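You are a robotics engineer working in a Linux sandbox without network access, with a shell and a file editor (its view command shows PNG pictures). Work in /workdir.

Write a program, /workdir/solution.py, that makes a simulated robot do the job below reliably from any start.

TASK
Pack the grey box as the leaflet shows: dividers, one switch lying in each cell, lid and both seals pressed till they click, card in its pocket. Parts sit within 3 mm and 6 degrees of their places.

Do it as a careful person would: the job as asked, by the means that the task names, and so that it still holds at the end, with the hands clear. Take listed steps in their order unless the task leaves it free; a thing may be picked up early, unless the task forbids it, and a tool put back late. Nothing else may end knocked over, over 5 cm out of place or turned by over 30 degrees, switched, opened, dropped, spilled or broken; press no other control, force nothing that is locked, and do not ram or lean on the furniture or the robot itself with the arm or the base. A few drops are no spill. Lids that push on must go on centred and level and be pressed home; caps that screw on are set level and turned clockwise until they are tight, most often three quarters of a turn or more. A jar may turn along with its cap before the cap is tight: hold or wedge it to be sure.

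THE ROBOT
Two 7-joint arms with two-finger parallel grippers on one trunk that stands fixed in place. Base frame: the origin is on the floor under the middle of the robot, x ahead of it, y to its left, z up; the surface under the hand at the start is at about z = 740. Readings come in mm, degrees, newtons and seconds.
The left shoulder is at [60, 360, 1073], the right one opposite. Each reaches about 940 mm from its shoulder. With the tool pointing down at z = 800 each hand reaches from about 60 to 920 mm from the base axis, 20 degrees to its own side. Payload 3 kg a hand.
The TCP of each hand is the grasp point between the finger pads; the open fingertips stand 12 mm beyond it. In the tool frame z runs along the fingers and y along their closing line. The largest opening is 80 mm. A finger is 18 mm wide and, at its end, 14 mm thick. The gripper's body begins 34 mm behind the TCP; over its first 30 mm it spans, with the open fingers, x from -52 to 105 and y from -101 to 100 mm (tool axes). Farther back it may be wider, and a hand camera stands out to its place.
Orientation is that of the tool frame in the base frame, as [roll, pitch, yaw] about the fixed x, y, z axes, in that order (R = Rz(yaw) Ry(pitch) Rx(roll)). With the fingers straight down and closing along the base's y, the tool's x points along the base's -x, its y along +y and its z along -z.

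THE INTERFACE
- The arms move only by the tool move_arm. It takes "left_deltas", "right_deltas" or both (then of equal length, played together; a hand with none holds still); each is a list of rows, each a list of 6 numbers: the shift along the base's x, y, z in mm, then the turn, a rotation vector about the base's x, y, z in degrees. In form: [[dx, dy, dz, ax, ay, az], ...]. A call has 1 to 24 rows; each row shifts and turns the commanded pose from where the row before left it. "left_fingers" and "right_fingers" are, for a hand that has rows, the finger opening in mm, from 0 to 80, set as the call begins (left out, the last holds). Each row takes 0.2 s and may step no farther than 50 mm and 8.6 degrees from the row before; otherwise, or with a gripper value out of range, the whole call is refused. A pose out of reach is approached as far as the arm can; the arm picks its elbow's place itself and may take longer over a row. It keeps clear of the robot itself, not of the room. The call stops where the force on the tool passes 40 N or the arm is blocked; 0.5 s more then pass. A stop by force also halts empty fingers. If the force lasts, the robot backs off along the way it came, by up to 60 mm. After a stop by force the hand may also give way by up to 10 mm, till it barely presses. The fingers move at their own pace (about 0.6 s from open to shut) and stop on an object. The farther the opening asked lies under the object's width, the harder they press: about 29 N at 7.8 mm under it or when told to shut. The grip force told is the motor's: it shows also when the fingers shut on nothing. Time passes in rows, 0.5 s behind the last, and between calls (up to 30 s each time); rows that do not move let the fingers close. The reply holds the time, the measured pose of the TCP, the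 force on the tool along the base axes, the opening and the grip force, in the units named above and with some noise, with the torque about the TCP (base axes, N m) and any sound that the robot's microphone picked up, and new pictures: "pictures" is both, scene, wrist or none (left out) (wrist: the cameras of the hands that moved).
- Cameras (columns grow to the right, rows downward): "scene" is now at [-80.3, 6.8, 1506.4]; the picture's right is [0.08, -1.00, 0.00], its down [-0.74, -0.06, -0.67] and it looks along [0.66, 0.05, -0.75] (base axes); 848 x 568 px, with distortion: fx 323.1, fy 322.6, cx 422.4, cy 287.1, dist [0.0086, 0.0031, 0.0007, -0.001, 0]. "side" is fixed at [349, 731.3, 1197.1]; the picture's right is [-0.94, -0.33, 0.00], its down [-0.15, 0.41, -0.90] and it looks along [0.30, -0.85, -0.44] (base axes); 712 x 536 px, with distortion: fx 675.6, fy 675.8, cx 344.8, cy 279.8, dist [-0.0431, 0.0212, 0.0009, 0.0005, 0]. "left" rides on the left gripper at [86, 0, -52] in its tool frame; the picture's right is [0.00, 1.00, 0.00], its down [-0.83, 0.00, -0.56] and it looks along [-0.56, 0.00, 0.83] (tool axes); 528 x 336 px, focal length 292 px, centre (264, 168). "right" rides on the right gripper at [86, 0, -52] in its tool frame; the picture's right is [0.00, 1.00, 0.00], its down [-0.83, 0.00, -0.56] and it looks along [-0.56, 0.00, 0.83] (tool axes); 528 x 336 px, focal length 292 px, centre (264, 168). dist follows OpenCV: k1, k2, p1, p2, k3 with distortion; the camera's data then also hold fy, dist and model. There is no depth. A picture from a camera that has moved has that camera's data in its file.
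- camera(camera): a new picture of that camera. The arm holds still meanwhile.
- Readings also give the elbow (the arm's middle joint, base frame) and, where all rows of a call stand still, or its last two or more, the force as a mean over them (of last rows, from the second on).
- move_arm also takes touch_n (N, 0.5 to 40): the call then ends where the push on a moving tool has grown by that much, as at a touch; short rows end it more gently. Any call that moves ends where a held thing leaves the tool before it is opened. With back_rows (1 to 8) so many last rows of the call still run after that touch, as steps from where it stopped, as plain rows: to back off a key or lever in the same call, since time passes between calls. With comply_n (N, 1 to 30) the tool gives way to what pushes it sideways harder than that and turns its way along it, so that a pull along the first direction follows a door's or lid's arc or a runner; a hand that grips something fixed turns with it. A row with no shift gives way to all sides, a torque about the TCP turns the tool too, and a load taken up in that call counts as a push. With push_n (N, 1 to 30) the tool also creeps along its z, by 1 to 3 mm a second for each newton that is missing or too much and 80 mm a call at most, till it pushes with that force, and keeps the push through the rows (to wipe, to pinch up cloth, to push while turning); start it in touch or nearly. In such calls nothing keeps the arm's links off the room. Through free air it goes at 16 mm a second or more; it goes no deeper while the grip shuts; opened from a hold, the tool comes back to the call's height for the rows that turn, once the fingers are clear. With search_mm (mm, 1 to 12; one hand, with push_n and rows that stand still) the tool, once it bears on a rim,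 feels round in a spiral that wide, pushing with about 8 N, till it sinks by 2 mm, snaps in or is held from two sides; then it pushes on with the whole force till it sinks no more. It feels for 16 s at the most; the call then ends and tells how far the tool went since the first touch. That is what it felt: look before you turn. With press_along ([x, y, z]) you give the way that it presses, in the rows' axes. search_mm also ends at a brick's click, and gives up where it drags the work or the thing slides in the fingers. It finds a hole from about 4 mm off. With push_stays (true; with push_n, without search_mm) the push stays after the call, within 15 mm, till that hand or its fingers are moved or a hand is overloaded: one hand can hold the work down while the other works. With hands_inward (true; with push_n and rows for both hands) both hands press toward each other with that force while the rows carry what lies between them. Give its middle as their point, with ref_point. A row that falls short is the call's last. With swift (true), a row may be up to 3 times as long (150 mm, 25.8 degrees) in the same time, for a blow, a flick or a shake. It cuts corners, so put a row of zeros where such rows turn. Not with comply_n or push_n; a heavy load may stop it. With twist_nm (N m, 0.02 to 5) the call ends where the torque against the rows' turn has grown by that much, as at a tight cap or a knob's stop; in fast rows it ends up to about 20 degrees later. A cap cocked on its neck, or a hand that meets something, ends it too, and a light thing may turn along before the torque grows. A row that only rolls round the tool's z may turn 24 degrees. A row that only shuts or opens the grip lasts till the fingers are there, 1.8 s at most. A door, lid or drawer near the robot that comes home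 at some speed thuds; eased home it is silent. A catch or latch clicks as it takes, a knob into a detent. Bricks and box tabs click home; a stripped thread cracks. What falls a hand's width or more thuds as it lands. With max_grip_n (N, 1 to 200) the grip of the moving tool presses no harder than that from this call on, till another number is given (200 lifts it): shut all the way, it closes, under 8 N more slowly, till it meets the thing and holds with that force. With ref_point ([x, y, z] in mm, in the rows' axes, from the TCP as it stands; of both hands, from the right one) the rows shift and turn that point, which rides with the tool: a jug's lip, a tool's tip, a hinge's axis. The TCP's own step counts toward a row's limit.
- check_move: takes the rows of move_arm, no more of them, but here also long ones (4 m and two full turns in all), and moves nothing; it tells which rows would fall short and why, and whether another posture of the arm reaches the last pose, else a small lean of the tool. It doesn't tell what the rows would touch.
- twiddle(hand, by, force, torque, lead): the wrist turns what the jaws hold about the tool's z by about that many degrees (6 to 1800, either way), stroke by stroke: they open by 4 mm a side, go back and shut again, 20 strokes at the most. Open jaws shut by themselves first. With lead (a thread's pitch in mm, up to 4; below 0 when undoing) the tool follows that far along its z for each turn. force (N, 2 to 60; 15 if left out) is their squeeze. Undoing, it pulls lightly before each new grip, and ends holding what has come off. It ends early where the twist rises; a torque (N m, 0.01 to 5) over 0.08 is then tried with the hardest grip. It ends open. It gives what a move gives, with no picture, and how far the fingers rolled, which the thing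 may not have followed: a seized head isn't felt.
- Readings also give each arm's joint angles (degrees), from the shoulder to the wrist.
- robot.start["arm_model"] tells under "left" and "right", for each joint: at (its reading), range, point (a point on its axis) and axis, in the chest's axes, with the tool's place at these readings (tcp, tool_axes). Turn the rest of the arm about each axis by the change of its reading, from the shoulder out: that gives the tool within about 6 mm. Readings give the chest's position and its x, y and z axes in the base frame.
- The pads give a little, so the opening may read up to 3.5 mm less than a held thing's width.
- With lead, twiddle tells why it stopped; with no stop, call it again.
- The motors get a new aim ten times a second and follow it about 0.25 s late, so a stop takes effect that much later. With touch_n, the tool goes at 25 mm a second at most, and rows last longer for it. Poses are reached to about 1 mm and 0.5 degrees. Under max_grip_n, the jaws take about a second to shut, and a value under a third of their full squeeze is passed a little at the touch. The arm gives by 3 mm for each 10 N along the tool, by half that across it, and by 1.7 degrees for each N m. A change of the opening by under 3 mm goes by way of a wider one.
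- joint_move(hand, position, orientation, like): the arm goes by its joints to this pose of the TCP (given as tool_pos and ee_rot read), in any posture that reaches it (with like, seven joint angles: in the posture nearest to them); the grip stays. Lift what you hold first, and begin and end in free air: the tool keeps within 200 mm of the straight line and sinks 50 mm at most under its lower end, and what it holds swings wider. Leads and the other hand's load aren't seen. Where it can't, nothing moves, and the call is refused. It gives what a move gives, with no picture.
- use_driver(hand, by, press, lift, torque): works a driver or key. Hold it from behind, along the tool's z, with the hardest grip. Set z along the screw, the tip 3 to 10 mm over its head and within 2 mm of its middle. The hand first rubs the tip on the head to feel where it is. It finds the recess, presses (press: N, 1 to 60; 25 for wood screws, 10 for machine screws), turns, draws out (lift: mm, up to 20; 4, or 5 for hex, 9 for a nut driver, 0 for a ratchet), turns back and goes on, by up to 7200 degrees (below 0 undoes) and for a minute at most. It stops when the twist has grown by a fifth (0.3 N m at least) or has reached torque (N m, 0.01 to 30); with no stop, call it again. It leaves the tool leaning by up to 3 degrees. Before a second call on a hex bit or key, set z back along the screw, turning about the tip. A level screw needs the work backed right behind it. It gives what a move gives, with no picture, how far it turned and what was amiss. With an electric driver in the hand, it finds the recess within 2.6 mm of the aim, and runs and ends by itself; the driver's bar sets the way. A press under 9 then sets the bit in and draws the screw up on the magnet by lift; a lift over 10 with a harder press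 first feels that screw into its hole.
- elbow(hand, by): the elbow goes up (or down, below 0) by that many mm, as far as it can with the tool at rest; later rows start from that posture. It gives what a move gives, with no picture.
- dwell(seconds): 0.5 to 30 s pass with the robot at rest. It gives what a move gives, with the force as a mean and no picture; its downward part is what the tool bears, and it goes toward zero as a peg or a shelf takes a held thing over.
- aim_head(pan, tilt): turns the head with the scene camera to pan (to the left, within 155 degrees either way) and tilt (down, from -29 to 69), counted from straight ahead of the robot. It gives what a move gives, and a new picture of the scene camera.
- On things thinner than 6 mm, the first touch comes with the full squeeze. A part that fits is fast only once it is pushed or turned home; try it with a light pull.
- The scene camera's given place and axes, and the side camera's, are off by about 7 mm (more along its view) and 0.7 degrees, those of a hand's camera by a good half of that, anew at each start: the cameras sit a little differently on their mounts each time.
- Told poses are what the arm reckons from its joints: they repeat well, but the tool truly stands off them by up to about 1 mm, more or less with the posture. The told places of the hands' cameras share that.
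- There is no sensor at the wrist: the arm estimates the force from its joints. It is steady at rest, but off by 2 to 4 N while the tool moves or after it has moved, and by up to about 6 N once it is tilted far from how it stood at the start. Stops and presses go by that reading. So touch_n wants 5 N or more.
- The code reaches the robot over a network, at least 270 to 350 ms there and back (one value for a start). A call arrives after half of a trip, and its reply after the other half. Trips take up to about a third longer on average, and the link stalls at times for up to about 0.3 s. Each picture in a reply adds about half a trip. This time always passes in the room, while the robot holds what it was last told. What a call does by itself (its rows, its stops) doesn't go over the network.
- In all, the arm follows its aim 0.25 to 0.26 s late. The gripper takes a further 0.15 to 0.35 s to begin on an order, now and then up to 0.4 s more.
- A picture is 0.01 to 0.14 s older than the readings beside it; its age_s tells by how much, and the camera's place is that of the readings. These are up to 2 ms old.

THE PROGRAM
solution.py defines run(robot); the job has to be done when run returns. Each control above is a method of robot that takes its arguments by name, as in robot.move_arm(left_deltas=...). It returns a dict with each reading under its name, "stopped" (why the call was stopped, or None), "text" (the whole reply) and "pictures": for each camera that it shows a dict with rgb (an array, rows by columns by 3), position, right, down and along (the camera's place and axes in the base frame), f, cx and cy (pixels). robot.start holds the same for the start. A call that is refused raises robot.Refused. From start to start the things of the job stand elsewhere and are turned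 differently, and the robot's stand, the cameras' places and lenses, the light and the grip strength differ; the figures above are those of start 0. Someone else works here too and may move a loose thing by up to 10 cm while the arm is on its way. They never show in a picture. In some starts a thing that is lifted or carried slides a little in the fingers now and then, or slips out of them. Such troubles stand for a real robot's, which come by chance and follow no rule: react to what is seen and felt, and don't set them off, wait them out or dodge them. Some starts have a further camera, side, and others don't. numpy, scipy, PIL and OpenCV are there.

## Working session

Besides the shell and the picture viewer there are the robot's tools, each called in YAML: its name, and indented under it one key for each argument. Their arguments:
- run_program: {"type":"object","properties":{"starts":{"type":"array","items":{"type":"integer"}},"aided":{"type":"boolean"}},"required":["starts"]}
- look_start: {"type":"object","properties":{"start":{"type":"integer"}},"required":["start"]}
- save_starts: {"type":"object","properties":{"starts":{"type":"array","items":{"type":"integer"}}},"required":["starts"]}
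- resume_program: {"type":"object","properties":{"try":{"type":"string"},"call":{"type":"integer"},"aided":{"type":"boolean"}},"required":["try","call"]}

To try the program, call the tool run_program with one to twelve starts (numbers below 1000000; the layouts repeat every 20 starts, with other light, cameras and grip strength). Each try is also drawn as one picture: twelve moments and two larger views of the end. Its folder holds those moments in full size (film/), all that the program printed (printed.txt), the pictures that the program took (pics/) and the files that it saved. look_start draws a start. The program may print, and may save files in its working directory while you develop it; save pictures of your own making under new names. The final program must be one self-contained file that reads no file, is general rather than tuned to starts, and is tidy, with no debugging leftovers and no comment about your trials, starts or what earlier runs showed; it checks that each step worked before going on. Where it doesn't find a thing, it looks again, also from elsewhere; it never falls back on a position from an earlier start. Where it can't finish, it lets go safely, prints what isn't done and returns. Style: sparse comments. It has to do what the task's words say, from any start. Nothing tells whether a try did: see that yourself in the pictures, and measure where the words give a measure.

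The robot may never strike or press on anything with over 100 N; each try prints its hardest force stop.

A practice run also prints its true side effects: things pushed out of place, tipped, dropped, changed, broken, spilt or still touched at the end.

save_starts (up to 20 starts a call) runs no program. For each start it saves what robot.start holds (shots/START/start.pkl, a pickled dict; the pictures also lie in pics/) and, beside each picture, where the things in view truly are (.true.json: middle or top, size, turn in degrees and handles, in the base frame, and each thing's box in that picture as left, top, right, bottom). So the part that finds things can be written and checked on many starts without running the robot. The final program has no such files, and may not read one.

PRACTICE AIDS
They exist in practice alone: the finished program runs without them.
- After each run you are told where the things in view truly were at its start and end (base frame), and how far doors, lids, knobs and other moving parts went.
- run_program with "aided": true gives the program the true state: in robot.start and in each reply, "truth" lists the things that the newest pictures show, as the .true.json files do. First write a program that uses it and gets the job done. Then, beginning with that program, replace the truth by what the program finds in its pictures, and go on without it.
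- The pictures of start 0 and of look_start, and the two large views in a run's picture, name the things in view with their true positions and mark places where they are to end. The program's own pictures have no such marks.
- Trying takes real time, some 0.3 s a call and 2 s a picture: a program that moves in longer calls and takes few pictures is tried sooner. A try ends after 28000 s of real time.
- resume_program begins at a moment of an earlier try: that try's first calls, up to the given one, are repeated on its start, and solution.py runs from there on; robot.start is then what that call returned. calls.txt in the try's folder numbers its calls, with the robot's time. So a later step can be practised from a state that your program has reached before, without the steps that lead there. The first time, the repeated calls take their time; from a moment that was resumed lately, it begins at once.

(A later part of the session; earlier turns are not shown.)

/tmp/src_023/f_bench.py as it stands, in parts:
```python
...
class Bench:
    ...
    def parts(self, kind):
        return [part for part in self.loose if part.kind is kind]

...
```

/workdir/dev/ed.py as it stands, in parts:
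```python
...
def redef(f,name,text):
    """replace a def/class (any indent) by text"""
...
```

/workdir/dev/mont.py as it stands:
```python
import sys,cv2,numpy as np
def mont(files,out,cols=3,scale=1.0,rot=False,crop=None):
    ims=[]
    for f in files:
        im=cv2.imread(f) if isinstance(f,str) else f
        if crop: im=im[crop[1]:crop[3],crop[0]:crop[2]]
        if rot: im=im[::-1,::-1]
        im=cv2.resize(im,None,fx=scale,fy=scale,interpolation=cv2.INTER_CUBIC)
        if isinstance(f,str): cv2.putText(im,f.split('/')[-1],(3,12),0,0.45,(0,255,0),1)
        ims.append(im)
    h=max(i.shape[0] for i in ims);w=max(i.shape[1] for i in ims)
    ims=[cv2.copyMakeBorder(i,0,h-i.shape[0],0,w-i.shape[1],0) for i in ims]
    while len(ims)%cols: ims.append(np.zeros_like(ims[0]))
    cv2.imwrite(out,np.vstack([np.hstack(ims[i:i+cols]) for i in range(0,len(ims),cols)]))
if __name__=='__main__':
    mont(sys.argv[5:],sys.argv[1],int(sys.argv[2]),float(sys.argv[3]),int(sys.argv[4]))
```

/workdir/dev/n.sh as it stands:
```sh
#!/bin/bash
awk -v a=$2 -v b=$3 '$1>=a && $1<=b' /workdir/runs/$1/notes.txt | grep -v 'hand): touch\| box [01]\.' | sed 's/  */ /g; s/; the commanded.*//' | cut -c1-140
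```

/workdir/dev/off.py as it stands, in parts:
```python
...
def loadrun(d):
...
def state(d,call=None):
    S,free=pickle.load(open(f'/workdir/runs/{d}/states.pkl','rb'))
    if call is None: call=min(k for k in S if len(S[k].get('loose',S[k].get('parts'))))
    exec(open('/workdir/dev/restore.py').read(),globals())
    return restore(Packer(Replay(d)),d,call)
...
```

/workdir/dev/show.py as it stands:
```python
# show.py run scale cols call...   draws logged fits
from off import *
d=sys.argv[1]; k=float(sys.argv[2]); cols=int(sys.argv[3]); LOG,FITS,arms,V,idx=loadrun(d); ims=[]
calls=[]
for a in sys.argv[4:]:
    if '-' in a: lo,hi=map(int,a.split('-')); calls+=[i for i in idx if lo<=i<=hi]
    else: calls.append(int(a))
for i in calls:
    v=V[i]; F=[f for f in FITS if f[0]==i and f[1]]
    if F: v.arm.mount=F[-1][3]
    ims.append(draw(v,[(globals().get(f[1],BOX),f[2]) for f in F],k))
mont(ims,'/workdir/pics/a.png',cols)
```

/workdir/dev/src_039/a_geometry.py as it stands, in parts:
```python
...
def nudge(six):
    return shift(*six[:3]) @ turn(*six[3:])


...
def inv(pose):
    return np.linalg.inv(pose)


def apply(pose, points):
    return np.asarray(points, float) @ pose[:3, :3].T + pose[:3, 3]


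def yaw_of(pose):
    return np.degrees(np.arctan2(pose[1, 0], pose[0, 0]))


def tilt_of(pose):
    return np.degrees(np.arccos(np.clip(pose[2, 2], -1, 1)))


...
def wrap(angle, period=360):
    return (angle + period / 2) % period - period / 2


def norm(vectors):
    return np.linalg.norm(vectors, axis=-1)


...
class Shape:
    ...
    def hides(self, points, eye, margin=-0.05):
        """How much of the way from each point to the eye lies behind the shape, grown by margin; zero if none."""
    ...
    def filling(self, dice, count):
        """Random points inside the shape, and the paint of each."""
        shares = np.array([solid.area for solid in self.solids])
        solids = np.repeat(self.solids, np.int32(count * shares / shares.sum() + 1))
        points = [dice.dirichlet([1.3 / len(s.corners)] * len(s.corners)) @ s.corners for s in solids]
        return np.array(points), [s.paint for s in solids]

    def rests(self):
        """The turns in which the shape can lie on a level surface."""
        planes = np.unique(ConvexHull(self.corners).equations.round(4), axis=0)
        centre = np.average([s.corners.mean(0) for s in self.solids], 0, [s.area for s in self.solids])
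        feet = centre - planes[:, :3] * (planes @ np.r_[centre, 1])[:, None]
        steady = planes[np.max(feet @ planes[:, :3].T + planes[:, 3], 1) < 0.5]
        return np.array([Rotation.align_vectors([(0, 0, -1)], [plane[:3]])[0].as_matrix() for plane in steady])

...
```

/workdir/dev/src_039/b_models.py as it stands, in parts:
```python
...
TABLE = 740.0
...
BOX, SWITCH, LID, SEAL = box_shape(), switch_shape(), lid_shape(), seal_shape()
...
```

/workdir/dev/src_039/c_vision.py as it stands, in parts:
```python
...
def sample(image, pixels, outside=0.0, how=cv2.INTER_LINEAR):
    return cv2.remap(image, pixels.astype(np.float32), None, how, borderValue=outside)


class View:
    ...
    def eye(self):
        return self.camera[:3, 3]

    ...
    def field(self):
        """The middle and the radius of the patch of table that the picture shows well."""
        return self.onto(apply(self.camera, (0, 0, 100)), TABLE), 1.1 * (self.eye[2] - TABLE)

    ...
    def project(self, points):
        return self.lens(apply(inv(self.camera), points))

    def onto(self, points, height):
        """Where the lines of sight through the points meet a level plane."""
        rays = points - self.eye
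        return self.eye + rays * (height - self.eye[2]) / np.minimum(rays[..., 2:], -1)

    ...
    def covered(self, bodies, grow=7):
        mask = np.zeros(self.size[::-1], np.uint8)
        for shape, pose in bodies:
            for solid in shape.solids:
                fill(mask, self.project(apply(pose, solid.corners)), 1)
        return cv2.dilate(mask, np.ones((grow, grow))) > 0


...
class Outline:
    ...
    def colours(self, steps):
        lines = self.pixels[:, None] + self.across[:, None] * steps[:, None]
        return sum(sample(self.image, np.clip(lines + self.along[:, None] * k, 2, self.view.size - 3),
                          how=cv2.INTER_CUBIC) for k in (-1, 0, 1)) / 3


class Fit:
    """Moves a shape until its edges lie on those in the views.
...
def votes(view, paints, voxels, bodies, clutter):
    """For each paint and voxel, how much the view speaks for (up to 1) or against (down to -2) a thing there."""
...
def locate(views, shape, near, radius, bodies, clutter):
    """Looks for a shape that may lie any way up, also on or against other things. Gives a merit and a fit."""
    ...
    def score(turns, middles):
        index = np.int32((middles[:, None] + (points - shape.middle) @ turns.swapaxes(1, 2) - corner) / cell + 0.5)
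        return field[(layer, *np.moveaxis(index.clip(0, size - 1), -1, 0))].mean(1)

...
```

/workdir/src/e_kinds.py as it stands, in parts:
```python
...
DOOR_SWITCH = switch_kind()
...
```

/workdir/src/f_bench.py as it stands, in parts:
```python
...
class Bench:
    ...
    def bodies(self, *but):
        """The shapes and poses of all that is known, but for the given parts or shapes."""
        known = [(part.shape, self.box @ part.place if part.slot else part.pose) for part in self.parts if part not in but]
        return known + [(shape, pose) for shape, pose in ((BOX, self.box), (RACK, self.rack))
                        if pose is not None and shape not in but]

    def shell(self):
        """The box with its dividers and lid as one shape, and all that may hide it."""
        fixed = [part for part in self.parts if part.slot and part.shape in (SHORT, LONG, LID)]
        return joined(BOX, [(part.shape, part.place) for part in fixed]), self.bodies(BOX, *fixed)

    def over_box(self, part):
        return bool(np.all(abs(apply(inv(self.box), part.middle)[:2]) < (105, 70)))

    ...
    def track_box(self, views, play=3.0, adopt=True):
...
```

```bash
cd /workdir/dev; cat loc.py; ./n.sh 043_start1 0 22 2>/dev/null | cut -c1-150 | head -30 || true; cd ..; dev/n.sh 043_start1 0 22 | cut -c1-150 | head -30; cd dev; python3 show.py 043_start1 1 3 1-21
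```

```text
# loc.py run:call:KIND ...  re-runs locate on the three views that end at call
from off import *
import off
ims=[]
for a in sys.argv[1:]:
    d,c,K=a.split(':'); c=int(c); kind=globals()[K]; LOG,FITS,arms,V,idx=loadrun(d); P=state(d,c-1); b=P.bench
    calls=[i for i in idx if i<=c][-3:]; views=[V[i] for i in calls]
    for v in views: v.arm.mount=[x for x in P.arms if x.side==v.arm.side][0].mount
    place=np.mean([v.field[0][:2] for v in views],0)
    n=off.note; off.note=lambda *a,**k:None
    if norm(place-b.box[:2,3])<130: b.track_box(views)
    off.note=n
    t=time.time(); m,f=locate(views,kind.shape,place,110+kind.shape.radius,b.bodies(),b.cluttered)
    T=[t_ for t_ in LOG[c][2].get('truth',[]) if kind.name in t_['name'].replace('switch cover','')]
    if f:
        mid=apply(f.pose,kind.shape.middle); tr=min(T,key=lambda x:norm(mid-x['centre']),default=None)
        print(a,round(time.time()-t,1),'s',mid.round(),round(tilt_of(f.pose)),round(yaw_of(f.pose)),tr and (tr['centre'],tr['tilt'],tr['yaw']))
        for v in views:
            u=np.int32(np.clip(v.project(mid),(80,60),(448,276))); ims.append(draw(v,[(kind.shape,f.pose)],2,(u[0]-80,u[1]-60,u[0]+80,u[1]+60)))
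if ims: mont(ims,'/workdir/pics/a.png',3 if len(ims)<7 else 6)
0 !! stopped in row 10 (right hand): the held thing left the tool
3 box 3.00 0.23 3217 [ 6.64 -1.49 -0.15 -0.01 -0.01 0.17]
4 box 3.00 0.24 1202 [ 7. -0.1 0.61 -0.02 -0.01 0.72]
6 box 3.00 0.89 1230 [0.63 0.23 0.08 0.02 0.04 0.05]
6 locate [(0.7, 0.35, 426), (0.67, 0.3, 393), (0.66, 0.3, 292), (0.63, 0.27, 386)]
10 box 3.00 0.94 2825 [ 0.42 0.8 0.54 -0.01 -0.02 0.02]
10 locate [(0.94, 0.55, 277), (0.89, 0.51, 386), (0.86, 0.47, 344), (0.85, 0.47, 253)]
10 located switch 0.94 0.55 [-48.57 -16.21 16.59 45.68 -77.78 112.38]
10 PLAN switch set down 54.71 left [636.81 -45.13 43.36] [405.48 -10.9 81.05] hold 7.40 180.00 36.00
12 track switch 0.51 93 [ 4.38 -3.87 -0.17 0.04 -0.05 -2.29]
12 TROUBLE a switch is not where it was
14 UNWIND left [-4.0, -6.9, -20.2, 135.7, -3.5, 50.9, -22.0] [ 0. -0.3 0.1 0.3 0.3 -0.2]
17 box 3.00 0.89 2839 [-0.49 -0.97 -0.58 0. -0.01 -0.07]
17 locate [(0.68, 0.33, 473), (0.68, 0.32, 326), (0.67, 0.32, 465), (0.64, 0.28, 439)]
21 box 3.00 0.92 2867 [ 0.33 0.56 0.61 -0. -0.03 0.01]
21 locate [(0.86, 0.48, 297), (0.84, 0.46, 386), (0.82, 0.44, 294), (0.82, 0.44, 406)]
21 located switch 0.86 0.48 [-47.1 -23.59 13.8 9.73 -74.47 100.94]
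21 TROUBLE a switch is out of reach
0 !! stopped in row 10 (right hand): the held thing left the tool
3 box 3.00 0.23 3217 [ 6.64 -1.49 -0.15 -0.01 -0.01 0.17]
4 box 3.00 0.24 1202 [ 7. -0.1 0.61 -0.02 -0.01 0.72]
6 box 3.00 0.89 1230 [0.63 0.23 0.08 0.02 0.04 0.05]
6 locate [(0.7, 0.35, 426), (0.67, 0.3, 393), (0.66, 0.3, 292), (0.63, 0.27, 386)]
10 box 3.00 0.94 2825 [ 0.42 0.8 0.54 -0.01 -0.02 0.02]
10 locate [(0.94, 0.55, 277), (0.89, 0.51, 386), (0.86, 0.47, 344), (0.85, 0.47, 253)]
10 located switch 0.94 0.55 [-48.57 -16.21 16.59 45.68 -77.78 112.38]
10 PLAN switch set down 54.71 left [636.81 -45.13 43.36] [405.48 -10.9 81.05] hold 7.40 180.00 36.00
12 track switch 0.51 93 [ 4.38 -3.87 -0.17 0.04 -0.05 -2.29]
12 TROUBLE a switch is not where it was
14 UNWIND left [-4.0, -6.9, -20.2, 135.7, -3.5, 50.9, -22.0] [ 0. -0.3 0.1 0.3 0.3 -0.2]
17 box 3.00 0.89 2839 [-0.49 -0.97 -0.58 0. -0.01 -0.07]
17 locate [(0.68, 0.33, 473), (0.68, 0.32, 326), (0.67, 0.32, 465), (0.64, 0.28, 439)]
21 box 3.00 0.92 2867 [ 0.33 0.56 0.61 -0. -0.03 0.01]
21 locate [(0.86, 0.48, 297), (0.84, 0.46, 386), (0.82, 0.44, 294), (0.82, 0.44, 406)]
21 located switch 0.86 0.48 [-47.1 -23.59 13.8 9.73 -74.47 100.94]
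21 TROUBLE a switch is out of reach
```

View /workdir/pics/a.png

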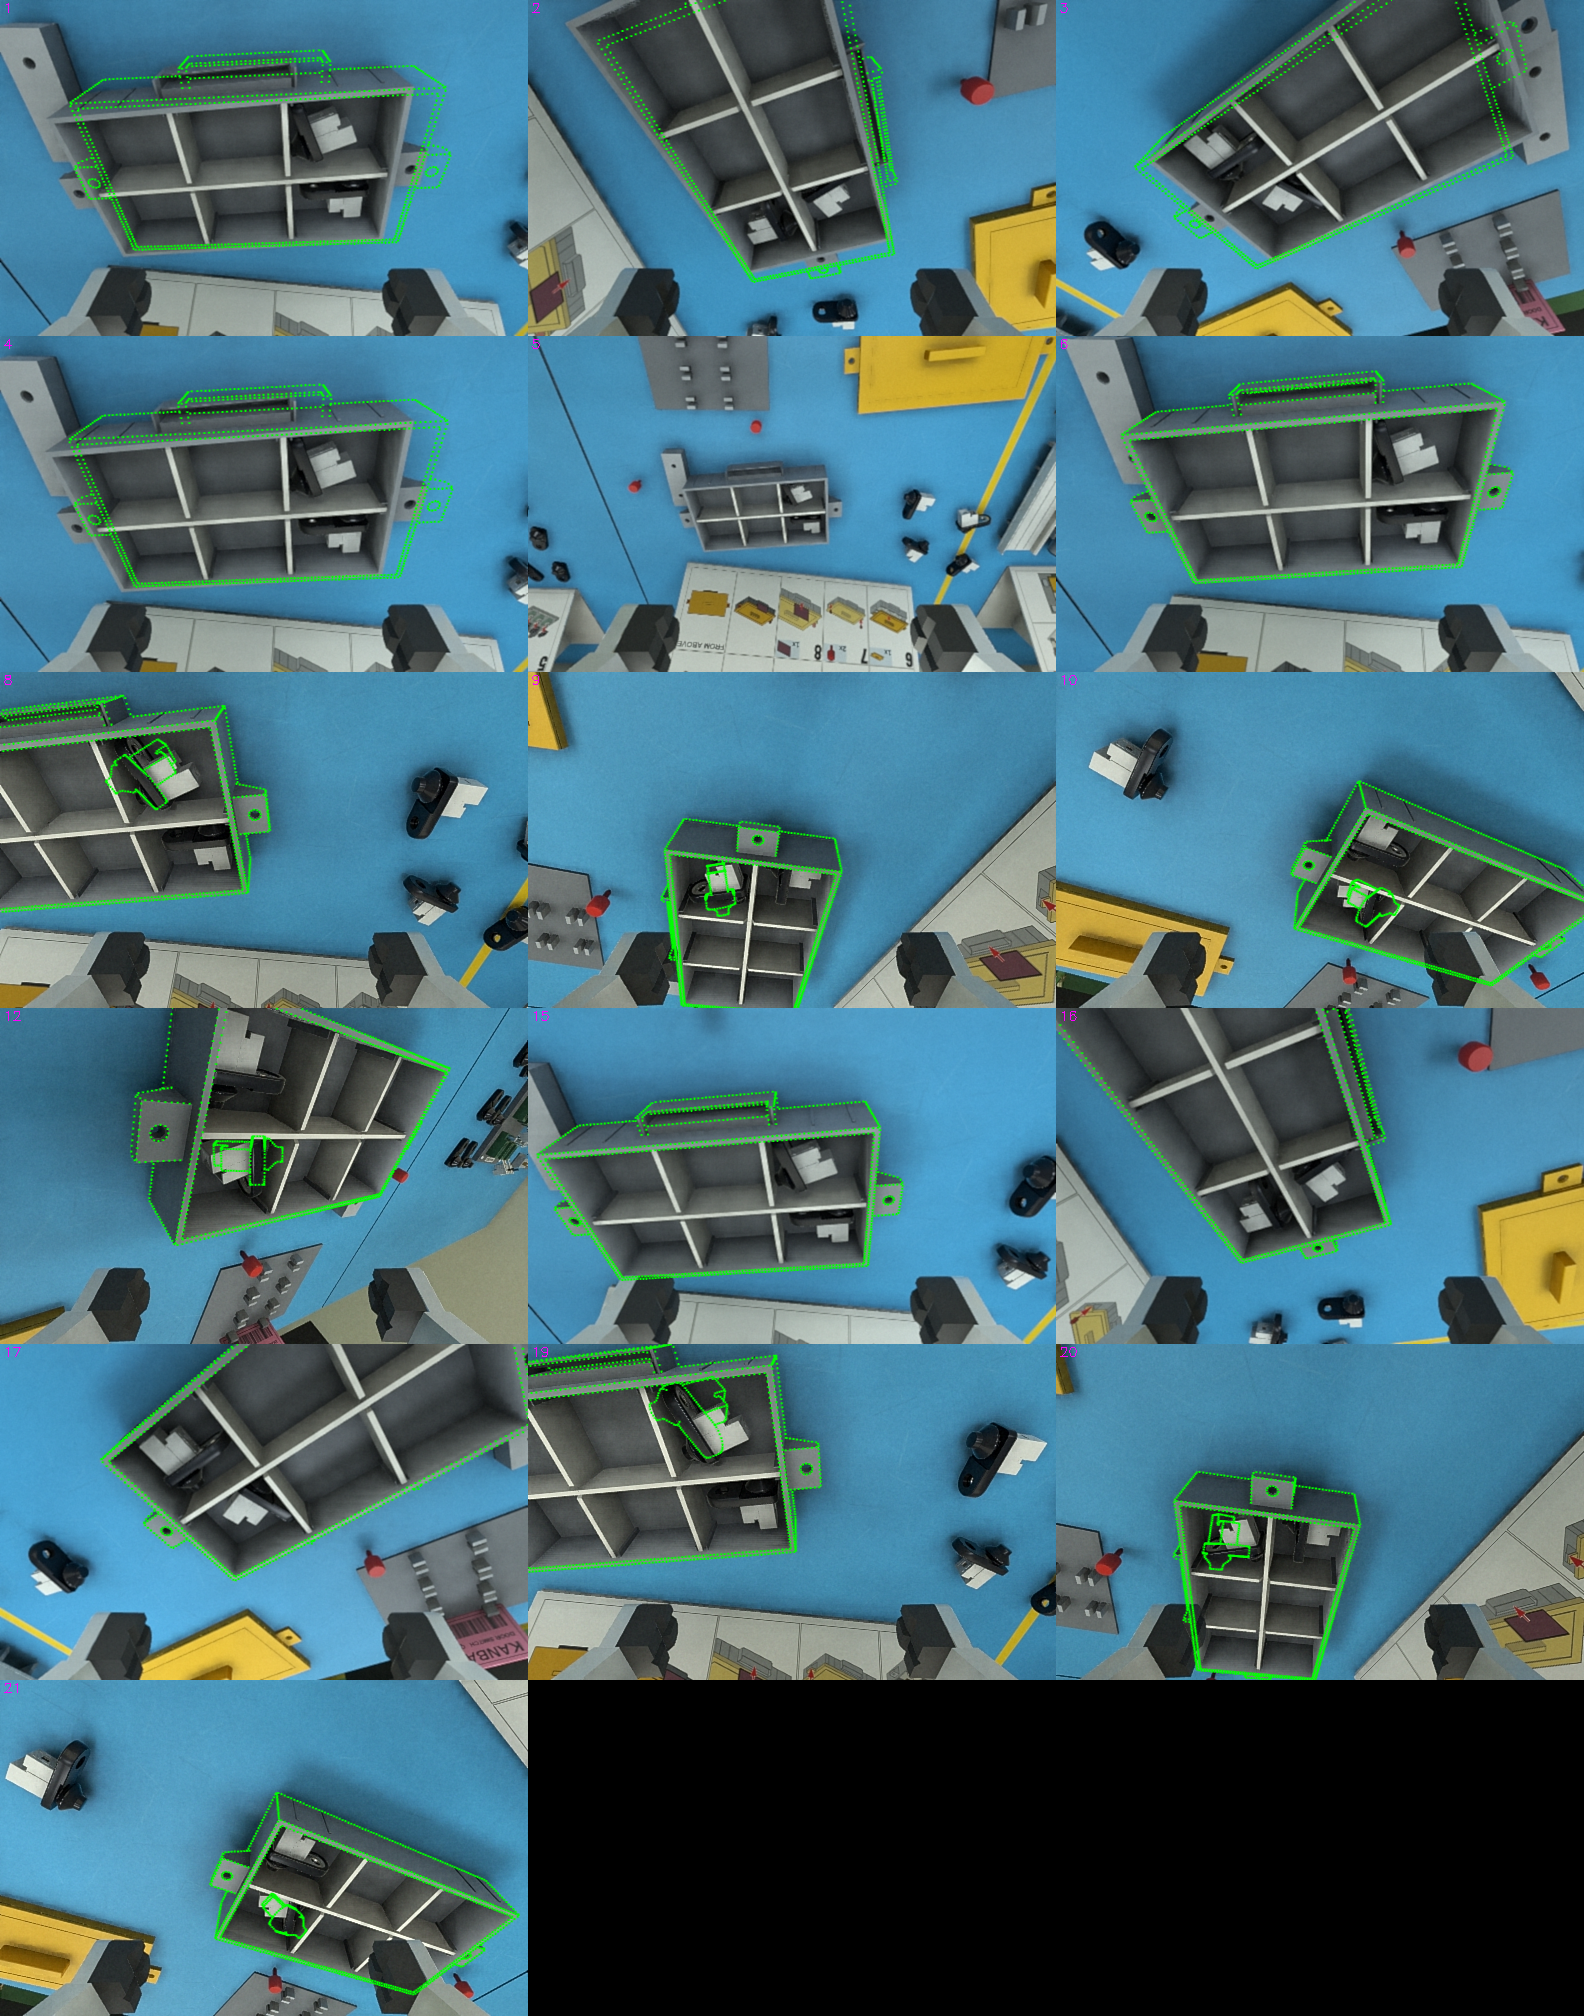

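```bash
cd /workdir/dev; python3 - <<'E'
from off import *
import off
d='043_start1'; LOG,FITS,arms,V,idx=loadrun(d); T=nudge([622.96,-44.55,765.77,-38.16,175.32,0.67])
for c,st in ((3,6),(10,10),(17,17)):
    P=state(d,st); b=P.bench; b.parts=[p for p in b.parts if p.slot or not b.over_box(p)]
    views=[V[i] for i in [i for i in idx if i<=c][-3:]]
    for v in views: v.arm.mount=[x for x in P.arms if x.side==v.arm.side][0].mount
    f=Fit(views,SWITCH,T,(2,2,2,3,3,3),b.bodies()); print('true',f.support,f.count)
    pts,pa=SWITCH.filling(np.random.default_rng(0),120); names,layer=np.unique(pa,return_inverse=True)
    for cl in (b.cluttered,lambda g:False):
        F=[votes(v,names,apply(T,pts).reshape(-1,1,1,3),b.bodies(),cl)[layer,np.arange(len(pts)),0,0] for v in views]
        print('  ',[(round(float(x[layer==0].mean()),2),round(float(x[layer==1].mean()),2)) for x in F])
        locate(views,SWITCH,(630,-50),140,b.bodies(),cl)
E
```

```text
true 0.7991738675898025 307
   [(0.74, 0.81), (0.0, 0.37), (0.3, 0.3)]
locate [(0.79, 0.42, 295), (0.68, 0.32, 415), (0.67, 0.31, 419), (0.67, 0.3, 422)]
   [(0.74, 0.81), (0.0, 0.37), (0.3, 0.3)]
locate [(0.79, 0.42, 296), (0.68, 0.31, 415), (0.65, 0.29, 403), (0.65, 0.28, 263)]
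true 0.83633652768821 412
   [(0.45, 0.83), (0.43, 0.7), (0.26, 0.6)]
locate [(0.91, 0.52, 280), (0.89, 0.5, 331), (0.88, 0.49, 352), (0.86, 0.48, 363)]
   [(0.45, 0.83), (0.43, 0.7), (0.26, 0.6)]
locate [(0.91, 0.52, 222), (0.88, 0.5, 327), (0.87, 0.49, 361), (0.86, 0.47, 340)]
true 0.8116910614464411 355
   [(0.63, 0.81), (0.25, 0.43), (0.58, 0.4)]
locate [(0.69, 0.34, 472), (0.69, 0.33, 325), (0.65, 0.29, 487), (0.63, 0.28, 418)]
   [(0.63, 0.81), (0.25, 0.43), (0.58, 0.4)]
locate [(0.69, 0.34, 471), (0.68, 0.33, 329), (0.64, 0.29, 493), (0.63, 0.28, 456)]
```

```bash
cd /workdir/dev; cat > l2.py <<'E'
from off import *
import off
d='043_start1'; LOG,FITS,arms,V,idx=loadrun(d); T=nudge([622.96,-44.55,765.77,-38.16,175.32,0.67])
ev=off.evolve
def evolve(score,*a):
    r=ev(score,*a); print('  true',score(T[None,:3,:3],apply(T,SWITCH.middle)[None]),[(round(float(s),2),*np.int32(apply(inv(b.box),p[:3,3])).tolist(),int(tilt_of(p))) for s,p in r[:5]]); return r
off.evolve=evolve
for c,st in ((3,6),(10,10),(17,17)):
    P=state(d,st); b=P.bench; b.parts=[p for p in b.parts if p.slot or not b.over_box(p)]
    views=[V[i] for i in [i for i in idx if i<=c][-3:]]
    for v in views: v.arm.mount=[x for x in P.arms if x.side==v.arm.side][0].mount
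    locate(views,SWITCH,(630,-50),140,b.bodies(),b.cluttered)
print([(int(tilt_of(r)),r[2].round(2)) for r in SWITCH.rests()])
E
python3 l2.py
```

```text
  true [0.41] [(0.73, -78, -23, 17, 105), (0.73, -77, -23, 17, 90), (0.73, -78, -21, 17, 105), (0.72, -76, -24, 17, 90), (0.72, -71, -22, 28, 90)]
  true [0.41] [(0.75, -77, -20, 19, 114), (0.75, -77, -23, 17, 92), (0.73, -76, -19, 20, 152), (0.73, -73, -27, 22, 40), (0.73, -73, -26, 22, 54)]
locate [(0.79, 0.42, 295), (0.68, 0.32, 415), (0.67, 0.31, 419), (0.67, 0.3, 422)]
  true [0.5] [(0.78, -50, -25, 20, 90), (0.77, -51, -22, 22, 74), (0.77, -54, -34, 21, 10), (0.77, -49, -26, 20, 105), (0.77, -49, -27, 20, 90)]
  true [0.5] [(0.79, -53, -35, 19, 22), (0.79, -49, -29, 20, 129), (0.79, -50, -25, 22, 85), (0.78, -53, -36, 21, 16), (0.78, -54, -34, 22, 18)]
locate [(0.91, 0.52, 280), (0.89, 0.5, 331), (0.88, 0.49, 352), (0.86, 0.48, 363)]
  true [0.51] [(0.71, -76, -23, 19, 105), (0.71, -74, -23, 25, 112), (0.71, -75, -20, 22, 169), (0.7, -77, -23, 18, 90), (0.7, -70, -23, 31, 90)]
  true [0.51] [(0.75, -77, -20, 18, 124), (0.73, -70, -20, 29, 102), (0.72, -77, -20, 18, 141), (0.72, -68, -22, 30, 97), (0.72, -76, -21, 21, 157)]
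locate [(0.69, 0.34, 472), (0.69, 0.33, 325), (0.65, 0.29, 487), (0.63, 0.28, 418)]
[(89, array([1., 0., 0.])), (90, array([ 0.98, -0.2 ,  0.  ])), (67, array([0.92, 0.  , 0.38])), (112, array([ 0.92,  0.  , -0.38])), (67, array([ 0.92, -0.12,  0.38])), (112, array([ 0.92, -0.12, -0.38])), (90, array([ 0.87,  0.48, -0.  ])), (90, array([0.85, 0.53, 0.  ])), (70, array([0.81, 0.47, 0.34])), (109, array([ 0.81,  0.47, -0.34])), (70, array([0.79, 0.53, 0.33])), (109, array([ 0.79,  0.53, -0.33])), (0, array([0., 0., 1.])), (180, array([-0.,  0., -1.])), (10, array([-0.  , -0.18,  0.98])), (169, array([-0.  , -0.18, -0.98])), (10, array([-0.02, -0.18,  0.98])), (169, array([-0.02, -0.18, -0.98])), (1, array([-0.02,  0.  ,  1.  ])), (178, array([-0.02,  0.  , -1.  ])), (73, array([-0.29,  0.91,  0.29])), (106, array([-0.29,  0.91, -0.29])), (82, array([-0.31,  0.94,  0.13])), (97, array([-0.31,  0.94, -0.13])), (90, array([-0.32,  0.95,  0.  ])), (90, array([-0.48, -0.88,  0.  ])), (90, array([-0.64, -0.77,  0.  ])), (74, array([-0.64, -0.72,  0.27])), (105, array([-0.64, -0.72, -0.27]))]
```

```bash
cd /workdir/dev; python3 - <<'E'
from off import *
for d in ['039_start2','039_start3','039_start4','039_start5','039_start6','033_start0','033_start15','033_start16','033_start18']:
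    LOG,FITS,arms,V,idx=loadrun(d); c=[int(n.split()[0]) for n in open(f'/workdir/runs/{d}/notes.txt') if 'DONE switch' in n][2]; P=state(d,c); b=P.bench
    v=V[c]; v.arm.mount=[x for x in P.arms if x.side==v.arm.side][0].mount; Y=v.colours[...,0]
    sw=[(p.shape,p.pose) for p in b.parts if p.slot and p.kind is DOOR_SWITCH]
    m=v.covered([(BOX,b.box)],1)&~v.covered(sw+[v.fingers]); pts,pa=SWITCH.filling(np.random.default_rng(0),300); pa=np.array(pa); out={}
    for paint in ('black','white'):
        W=np.vstack([apply(p,pts[pa==paint]) for s,p in sw]); W=W[b.shell()[0].hides(apply(inv(b.box),W),apply(inv(b.box),v.eye),1)<=0]
        out[paint]=np.percentile(sample(Y,v.project(W)[None]),[10,30,50,70,90]).round()
    print(d,'box',np.percentile(Y[m],[2,5,10,25,50,75,90,97]).round(),out['black'],out['white'])
E
grep -n 'loc.py' ~/.bash_history 2>/dev/null | tail -2; cd ..; grep -H 'locate \[' runs/03[1-9]*/notes.txt | grep -v 039_start1 | sed 's/runs.//; s/.notes.txt//' | cut -c1-60 | head -30
```

```text
039_start2 box [ 42.  49.  59.  76.  92. 114. 151. 170.] [ 6. 12. 16. 27. 56.] [ 23.  72. 118. 182. 188.]
039_start3 box [ 30.  37.  45.  65.  85. 110. 164. 202.] [10. 18. 23. 31. 85.] [ 25. 124. 153. 212. 228.]
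039_start4 box [ 30.  36.  42.  56.  73.  95. 133. 154.] [ 4. 10. 14. 24. 45.] [ 24.  53. 111. 145. 154.]
039_start5 box [ 26.  32.  38.  53.  68.  88. 139. 169.] [ 3.  7. 14. 24. 44.] [ 20.  54. 117. 146. 158.]
039_start6 box [ 36.  43.  52.  70.  86. 106. 156. 174.] [ 5. 13. 18. 26. 76.] [ 27. 104. 137. 192. 204.]
033_start0 box [ 20.  30.  37.  51.  66.  81. 120. 142.] [ 2.  7.  9. 14. 33.] [  6.  39.  61. 133. 144.]
033_start15 box [ 37.  44.  52.  69.  82. 107. 147. 168.] [ 6. 11. 16. 26. 48.] [ 16.  59. 102. 163. 171.]
033_start16 box [ 27.  33.  40.  55.  72.  86. 133. 151.] [ 5.  8. 13. 19. 52.] [ 16.  75.  98. 159. 175.]
033_start18 box [ 30.  38.  45.  60.  71.  91. 129. 162.] [ 3.  7. 11. 18. 43.] [ 11.  50.  83. 157. 168.]
031_start10:262 locate [(1.36, 0.95, 1145), (1.21, 0.83, 851
031_start11:191 locate [(0.75, 0.38, 418), (0.73, 0.36, 402)
031_start11:194 locate [(0.75, 0.4, 322), (0.74, 0.39, 380),
031_start11:197 locate [(0.45, 0.34, 246), (0.43, 0.31, 219)
031_start11:201 locate [(0.4, 0.21, 441), (0.39, 0.2, 455), 
031_start11:204 locate [(0.37, 0.28, 215), (0.35, 0.26, 184)
031_start11:208 locate [(0.49, 0.44, 290), (0.45, 0.39, 321)
031_start11:211 locate [(0.3, 0.15, 229), (0.29, 0.14, 234),
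031_start11:215 locate [(0.42, 0.33, 454), (0.4, 0.3, 469), 
031_start11:218 locate [(0.36, 0.2, 173), (0.25, 0.1, 148), 
031_start11:222 locate [(0.84, 0.49, 432), (0.79, 0.45, 419)
031_start11:225 locate [(0.66, 0.35, 374), (0.65, 0.34, 365)
031_start11:229 locate [(0.42, 0.24, 453), (0.39, 0.21, 453)
031_start11:232 locate [(0.38, 0.29, 240), (0.36, 0.27, 198)
031_start11:236 locate [(0.47, 0.39, 223), (0.47, 0.39, 315)
031_start11:240 locate [(0.42, 0.32, 478), (0.4, 0.29, 470),
031_start11:244 locate [(0.47, 0.43, 332), (0.46, 0.41, 266)
031_start11:247 locate [(0.32, 0.16, 218), (0.31, 0.16, 213)
031_start11:251 locate [(0.36, 0.21, 159), (0.32, 0.17, 167)
031_start13:83 locate [(1.14, 0.86, 513), (0.9, 0.63, 497), 
031_start13:162 locate [(1.17, 0.9, 538), (1.15, 0.9, 538), 
031_start13:280 locate [(1.21, 0.89, 483), (1.21, 0.89, 483)
031_start13:361 locate [(0.69, 0.35, 417), (0.67, 0.33, 433)
031_start13:364 locate [(0.74, 0.37, 416), (0.73, 0.36, 437)
031_start13:367 locate [(0.35, 0.25, 173), (0.34, 0.23, 187)
031_start13:371 locate [(0.53, 0.35, 219), (0.52, 0.34, 196)
031_start13:374 locate [(0.47, 0.38, 121), (0.46, 0.37, 156)
031_start13:378 locate [(0.39, 0.32, 448), (0.39, 0.32, 455)
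031_start13:381 locate [(0.41, 0.36, 80), (0.3, 0.25, 100), 
031_start13:385 locate [(0.51, 0.42, 301), (0.51, 0.42, 285)
```

```bash
cd /workdir/dev; python3 - <<'E'
from ed import *
redef('c_vision.py','votes','''
def votes(view, paints, voxels, bodies, clutter):
    """For each paint and voxel, how much the view speaks for (up to 1) or against (down to -2) a thing there."""
    rays = np.dstack([*np.meshgrid(*map(np.arange, view.size)), np.full(view.size[::-1], view.focal)]) - (*view.centre, 0)
    ground = view.onto(apply(view.camera, rays), TABLE)
    cover = np.zeros(view.size[::-1], np.float32)
    for shape, pose in [view.fingers, *bodies]:
        mask = view.covered([(shape, pose)])
        behind = shape.hides(apply(inv(pose), ground[mask]), apply(inv(pose), view.eye), 0.5)
        cover[mask] = np.maximum(cover[mask], behind * (view.eye[2] - TABLE))
    alike = view.covered([(shape, pose) for shape, pose in bodies if shape.solids[0].paint in paints]) | clutter(ground)
    on_box = view.covered([(shape, pose) for shape, pose in bodies if shape is BOX], 3)
    shade = view.colours[..., 0] / np.median(np.r_[view.colours[on_box, 0], 1])
    unlike_box = {'black': np.interp(shade, (0.3, 0.55, 0.9), (1, 0, -1)), 'white': np.interp(shade, (0.6, 1.3, 1.9), (-0.3, 0, 1))}
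    pixels = view.project(voxels).reshape(len(voxels), -1, 2)
    shown = voxels[..., 2] > TABLE - 2 + sample(cover, pixels, 1000, cv2.INTER_NEAREST).reshape(voxels.shape[:3])
    shaded = 0.9 * view.paints['grey'] * (paints[-1] in ('white', 'pale'))
    total = np.minimum(shaded + sum(view.paints[paint] for paint in paints), 1)
    maps = [np.min([3 * (0.4 * view.paints[paint] + 0.6 * total) - 2, ~alike, np.where(on_box, unlike_box.get(paint, 1), 1)], 0)
            for paint in paints]
    return np.array([sample(np.float32(image), pixels).reshape(shown.shape) * shown for image in maps]) - 0.1 * ~shown
''')
E
python3 l2.py
cat > l3.py <<'E'
# locate test set: (run, last call of a circle, state call, KIND, index of packed switch to forget or None)
from off import *
import off
off.note=lambda *a,**k:None
C=[('043_start1',3,6,'DOOR_SWITCH',None),('043_start1',10,10,'DOOR_SWITCH',None),('043_start1',17,17,'DOOR_SWITCH',None)]
for d in ['039_start2','039_start3','039_start4','039_start5','033_start0']:
    N=[n.split() for n in open(f'/workdir/runs/{d}/notes.txt')]; c=[k for k,v in Counter(n[0] for n in N if n[1:3]==['track','switch']).items() if v>=6][0]
    C+=[(d,int(c),int(c),'DOOR_SWITCH',k) for k in range(int(d[-1])%2,6,2)]
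for a in sys.argv[1:]:
    d,c,K=a.split(':'); C=[x for x in C if len(x)==6]+[(d,int(c),int(c)-1,K,None,1)]
for d,c,st,K,k,*_ in C:
    kind=globals()[K]; LOG,FITS,arms,V,idx=loadrun(d); P=state(d,st); b=P.bench
    views=[V[i] for i in [i for i in idx if i<=c][-3:]]
    for v in views: v.arm.mount=[x for x in P.arms if x.side==v.arm.side][0].mount
    if k is None: b.parts=[p for p in b.parts if p.slot or not b.over_box(p)]
    else: b.parts.remove([p for p in b.parts if p.kind is kind][k])
    place=np.mean([v.field[0][:2] for v in views],0); b.track_box(views)
    t=time.time(); m,f=locate(views,kind.shape,place,110+kind.shape.radius,b.bodies(),b.cluttered)
    T=[t_ for i in range(c-3,c+1) for t_ in LOG[i][2].get('truth',[]) if kind.name in t_['name'].replace('switch cover','')]
    if not f: print(d,c,k,'none'); continue
    mid=apply(f.pose,kind.shape.middle); tr=min(T,key=lambda x:norm(mid-x['centre']))
    print(d,c,k,'%.0fs merit %.2f sup %.2f n %d | err %.1f tilt %d/%d yaw %d'%(time.time()-t,m,f.support,f.count,norm(mid-tr['centre']),tilt_of(f.pose),tr['tilt'],wrap(yaw_of(f.pose)-tr['yaw'])))
E
python3 l3.py
```

```text
  true [0.25] [(0.39, -51, -21, 27, 109), (0.37, -50, -20, 27, 90), (0.37, -52, -19, 26, 70), (0.37, -50, -30, 23, 178), (0.36, -49, -19, 30, 109)]
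  true [0.25] [(0.43, -51, -21, 26, 137), (0.4, -49, -24, 28, 140), (0.4, -49, -25, 25, 150), (0.4, -49, -21, 28, 127), (0.4, -49, -24, 29, 131)]
locate [(0.98, 0.8, 306), (0.7, 0.52, 307), (0.63, 0.45, 281), (0.61, 0.42, 350)]
  true [0.14] [(0.43, -47, -25, 17, 90), (0.43, -48, -24, 18, 74), (0.43, -48, -23, 18, 105), (0.42, -47, -24, 19, 90), (0.42, -47, -23, 16, 74)]
  true [0.14] [(0.45, -56, -24, 28, 82), (0.45, -51, -35, 17, 87), (0.44, -49, -25, 21, 81), (0.44, -49, -22, 19, 82), (0.43, -52, -28, 23, 97)]
locate [(0.74, 0.52, 257), (0.69, 0.48, 360), (0.69, 0.48, 347), (0.68, 0.46, 330)]
  true [0.31] [(0.43, -52, -19, 25, 90), (0.42, -50, -28, 19, 179), (0.42, -49, -21, 29, 109), (0.42, -50, -23, 28, 109), (0.42, -50, -20, 24, 90)]
  true [0.31] [(0.47, -49, -26, 29, 135), (0.47, -50, -25, 27, 122), (0.46, -49, -24, 26, 141), (0.45, -49, -24, 23, 154), (0.44, -51, -21, 24, 133)]
locate [(1.03, 0.82, 355), (0.93, 0.81, 355), (0.68, 0.46, 300), (0.67, 0.54, 362)]
[(89, array([1., 0., 0.])), (90, array([ 0.98, -0.2 ,  0.  ])), (67, array([0.92, 0.  , 0.38])), (112, array([ 0.92,  0.  , -0.38])), (67, array([ 0.92, -0.12,  0.38])), (112, array([ 0.92, -0.12, -0.38])), (90, array([ 0.87,  0.48, -0.  ])), (90, array([0.85, 0.53, 0.  ])), (70, array([0.81, 0.47, 0.34])), (109, array([ 0.81,  0.47, -0.34])), (70, array([0.79, 0.53, 0.33])), (109, array([ 0.79,  0.53, -0.33])), (0, array([0., 0., 1.])), (180, array([-0.,  0., -1.])), (10, array([-0.  , -0.18,  0.98])), (169, array([-0.  , -0.18, -0.98])), (10, array([-0.02, -0.18,  0.98])), (169, array([-0.02, -0.18, -0.98])), (1, array([-0.02,  0.  ,  1.  ])), (178, array([-0.02,  0.  , -1.  ])), (73, array([-0.29,  0.91,  0.29])), (106, array([-0.29,  0.91, -0.29])), (82, array([-0.31,  0.94,  0.13])), (97, array([-0.31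,  0.94, -0.13])), (90, array([-0.32,  0.95,  0.  ])), (90, array([-0.48, -0.88,  0.  ])), (90, array([-0.64, -0.77,  0.  ])), (74, array([-0.64, -0.72,  0.27])), (105, array([-0.64, -0.72, -0.27]))]
043_start1 3 None 4s merit 0.98 sup 0.80 n 304 | err 0.6 tilt 179/180 yaw 0
043_start1 10 None 4s merit 0.74 sup 0.52 n 192 | err 10.0 tilt 105/180 yaw -131
043_start1 17 None 4s merit 1.03 sup 0.81 n 355 | err 0.4 tilt 179/180 yaw 0
039_start2 194 0 4s merit 0.74 sup 0.54 n 430 | err 5.9 tilt 6/0 yaw -8
039_start2 194 2 4s merit 0.85 sup 0.61 n 354 | err 15.0 tilt 68/0 yaw 1
039_start2 194 4 4s merit 1.09 sup 0.87 n 363 | err 1.4 tilt 1/0 yaw 0
039_start3 211 1 4s merit 1.09 sup 0.88 n 380 | err 0.8 tilt 1/0 yaw 0
039_start3 211 3 4s merit 1.08 sup 0.88 n 387 | err 1.1 tilt 1/0 yaw 0
039_start3 211 5 5s merit 1.03 sup 0.82 n 371 | err 1.3 tilt 2/0 yaw 0
039_start4 213 0 5s merit 0.98 sup 0.78 n 415 | err 1.2 tilt 1/0 yaw 0
039_start4 213 2 5s merit 0.93 sup 0.73 n 427 | err 1.4 tilt 1/0 yaw 0
039_start4 213 4 5s merit 0.63 sup 0.46 n 403 | err 13.3 tilt 80/0 yaw -69
039_start5 246 1 5s merit 1.08 sup 0.86 n 379 | err 0.3 tilt 1/0 yaw 0
039_start5 246 3 5s merit 1.12 sup 0.92 n 301 | err 0.4 tilt 0/0 yaw 0
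039_start5 246 5 5s merit 1.07 sup 0.88 n 351 | err 1.4 tilt 1/0 yaw 0
033_start0 272 0 5s merit 0.67 sup 0.46 n 446 | err 17.4 tilt 75/0 yaw -6
033_start0 272 2 5s merit 1.03 sup 0.81 n 411 | err 1.9 tilt 1/0 yaw 0
033_start0 272 4 5s merit 1.01 sup 0.81 n 377 | err 1.2 tilt 1/0 yaw 0
```

```bash
cd /workdir && wc -l src/*.py && cat build.sh
```

```text
  190 src/a_geometry.py
   90 src/b_models.py
  362 src/c_vision.py
  147 src/d_arm.py
  126 src/e_kinds.py
  288 src/f_bench.py
  165 src/g_plan.py
  290 src/h_task.py
 1658 total
#!/bin/bash
# usage: build.sh [extra files...]   (no args: final, without dev lines and logger)
cd /workdir
if [ $# = 0 ]; then cat src/*.py | grep -v '# dev$' > solution.py; else cat src/*.py "$@" > solution.py; fi
python3 -c "import ast;ast.parse(open('solution.py').read())"; wc -l solution.py
```

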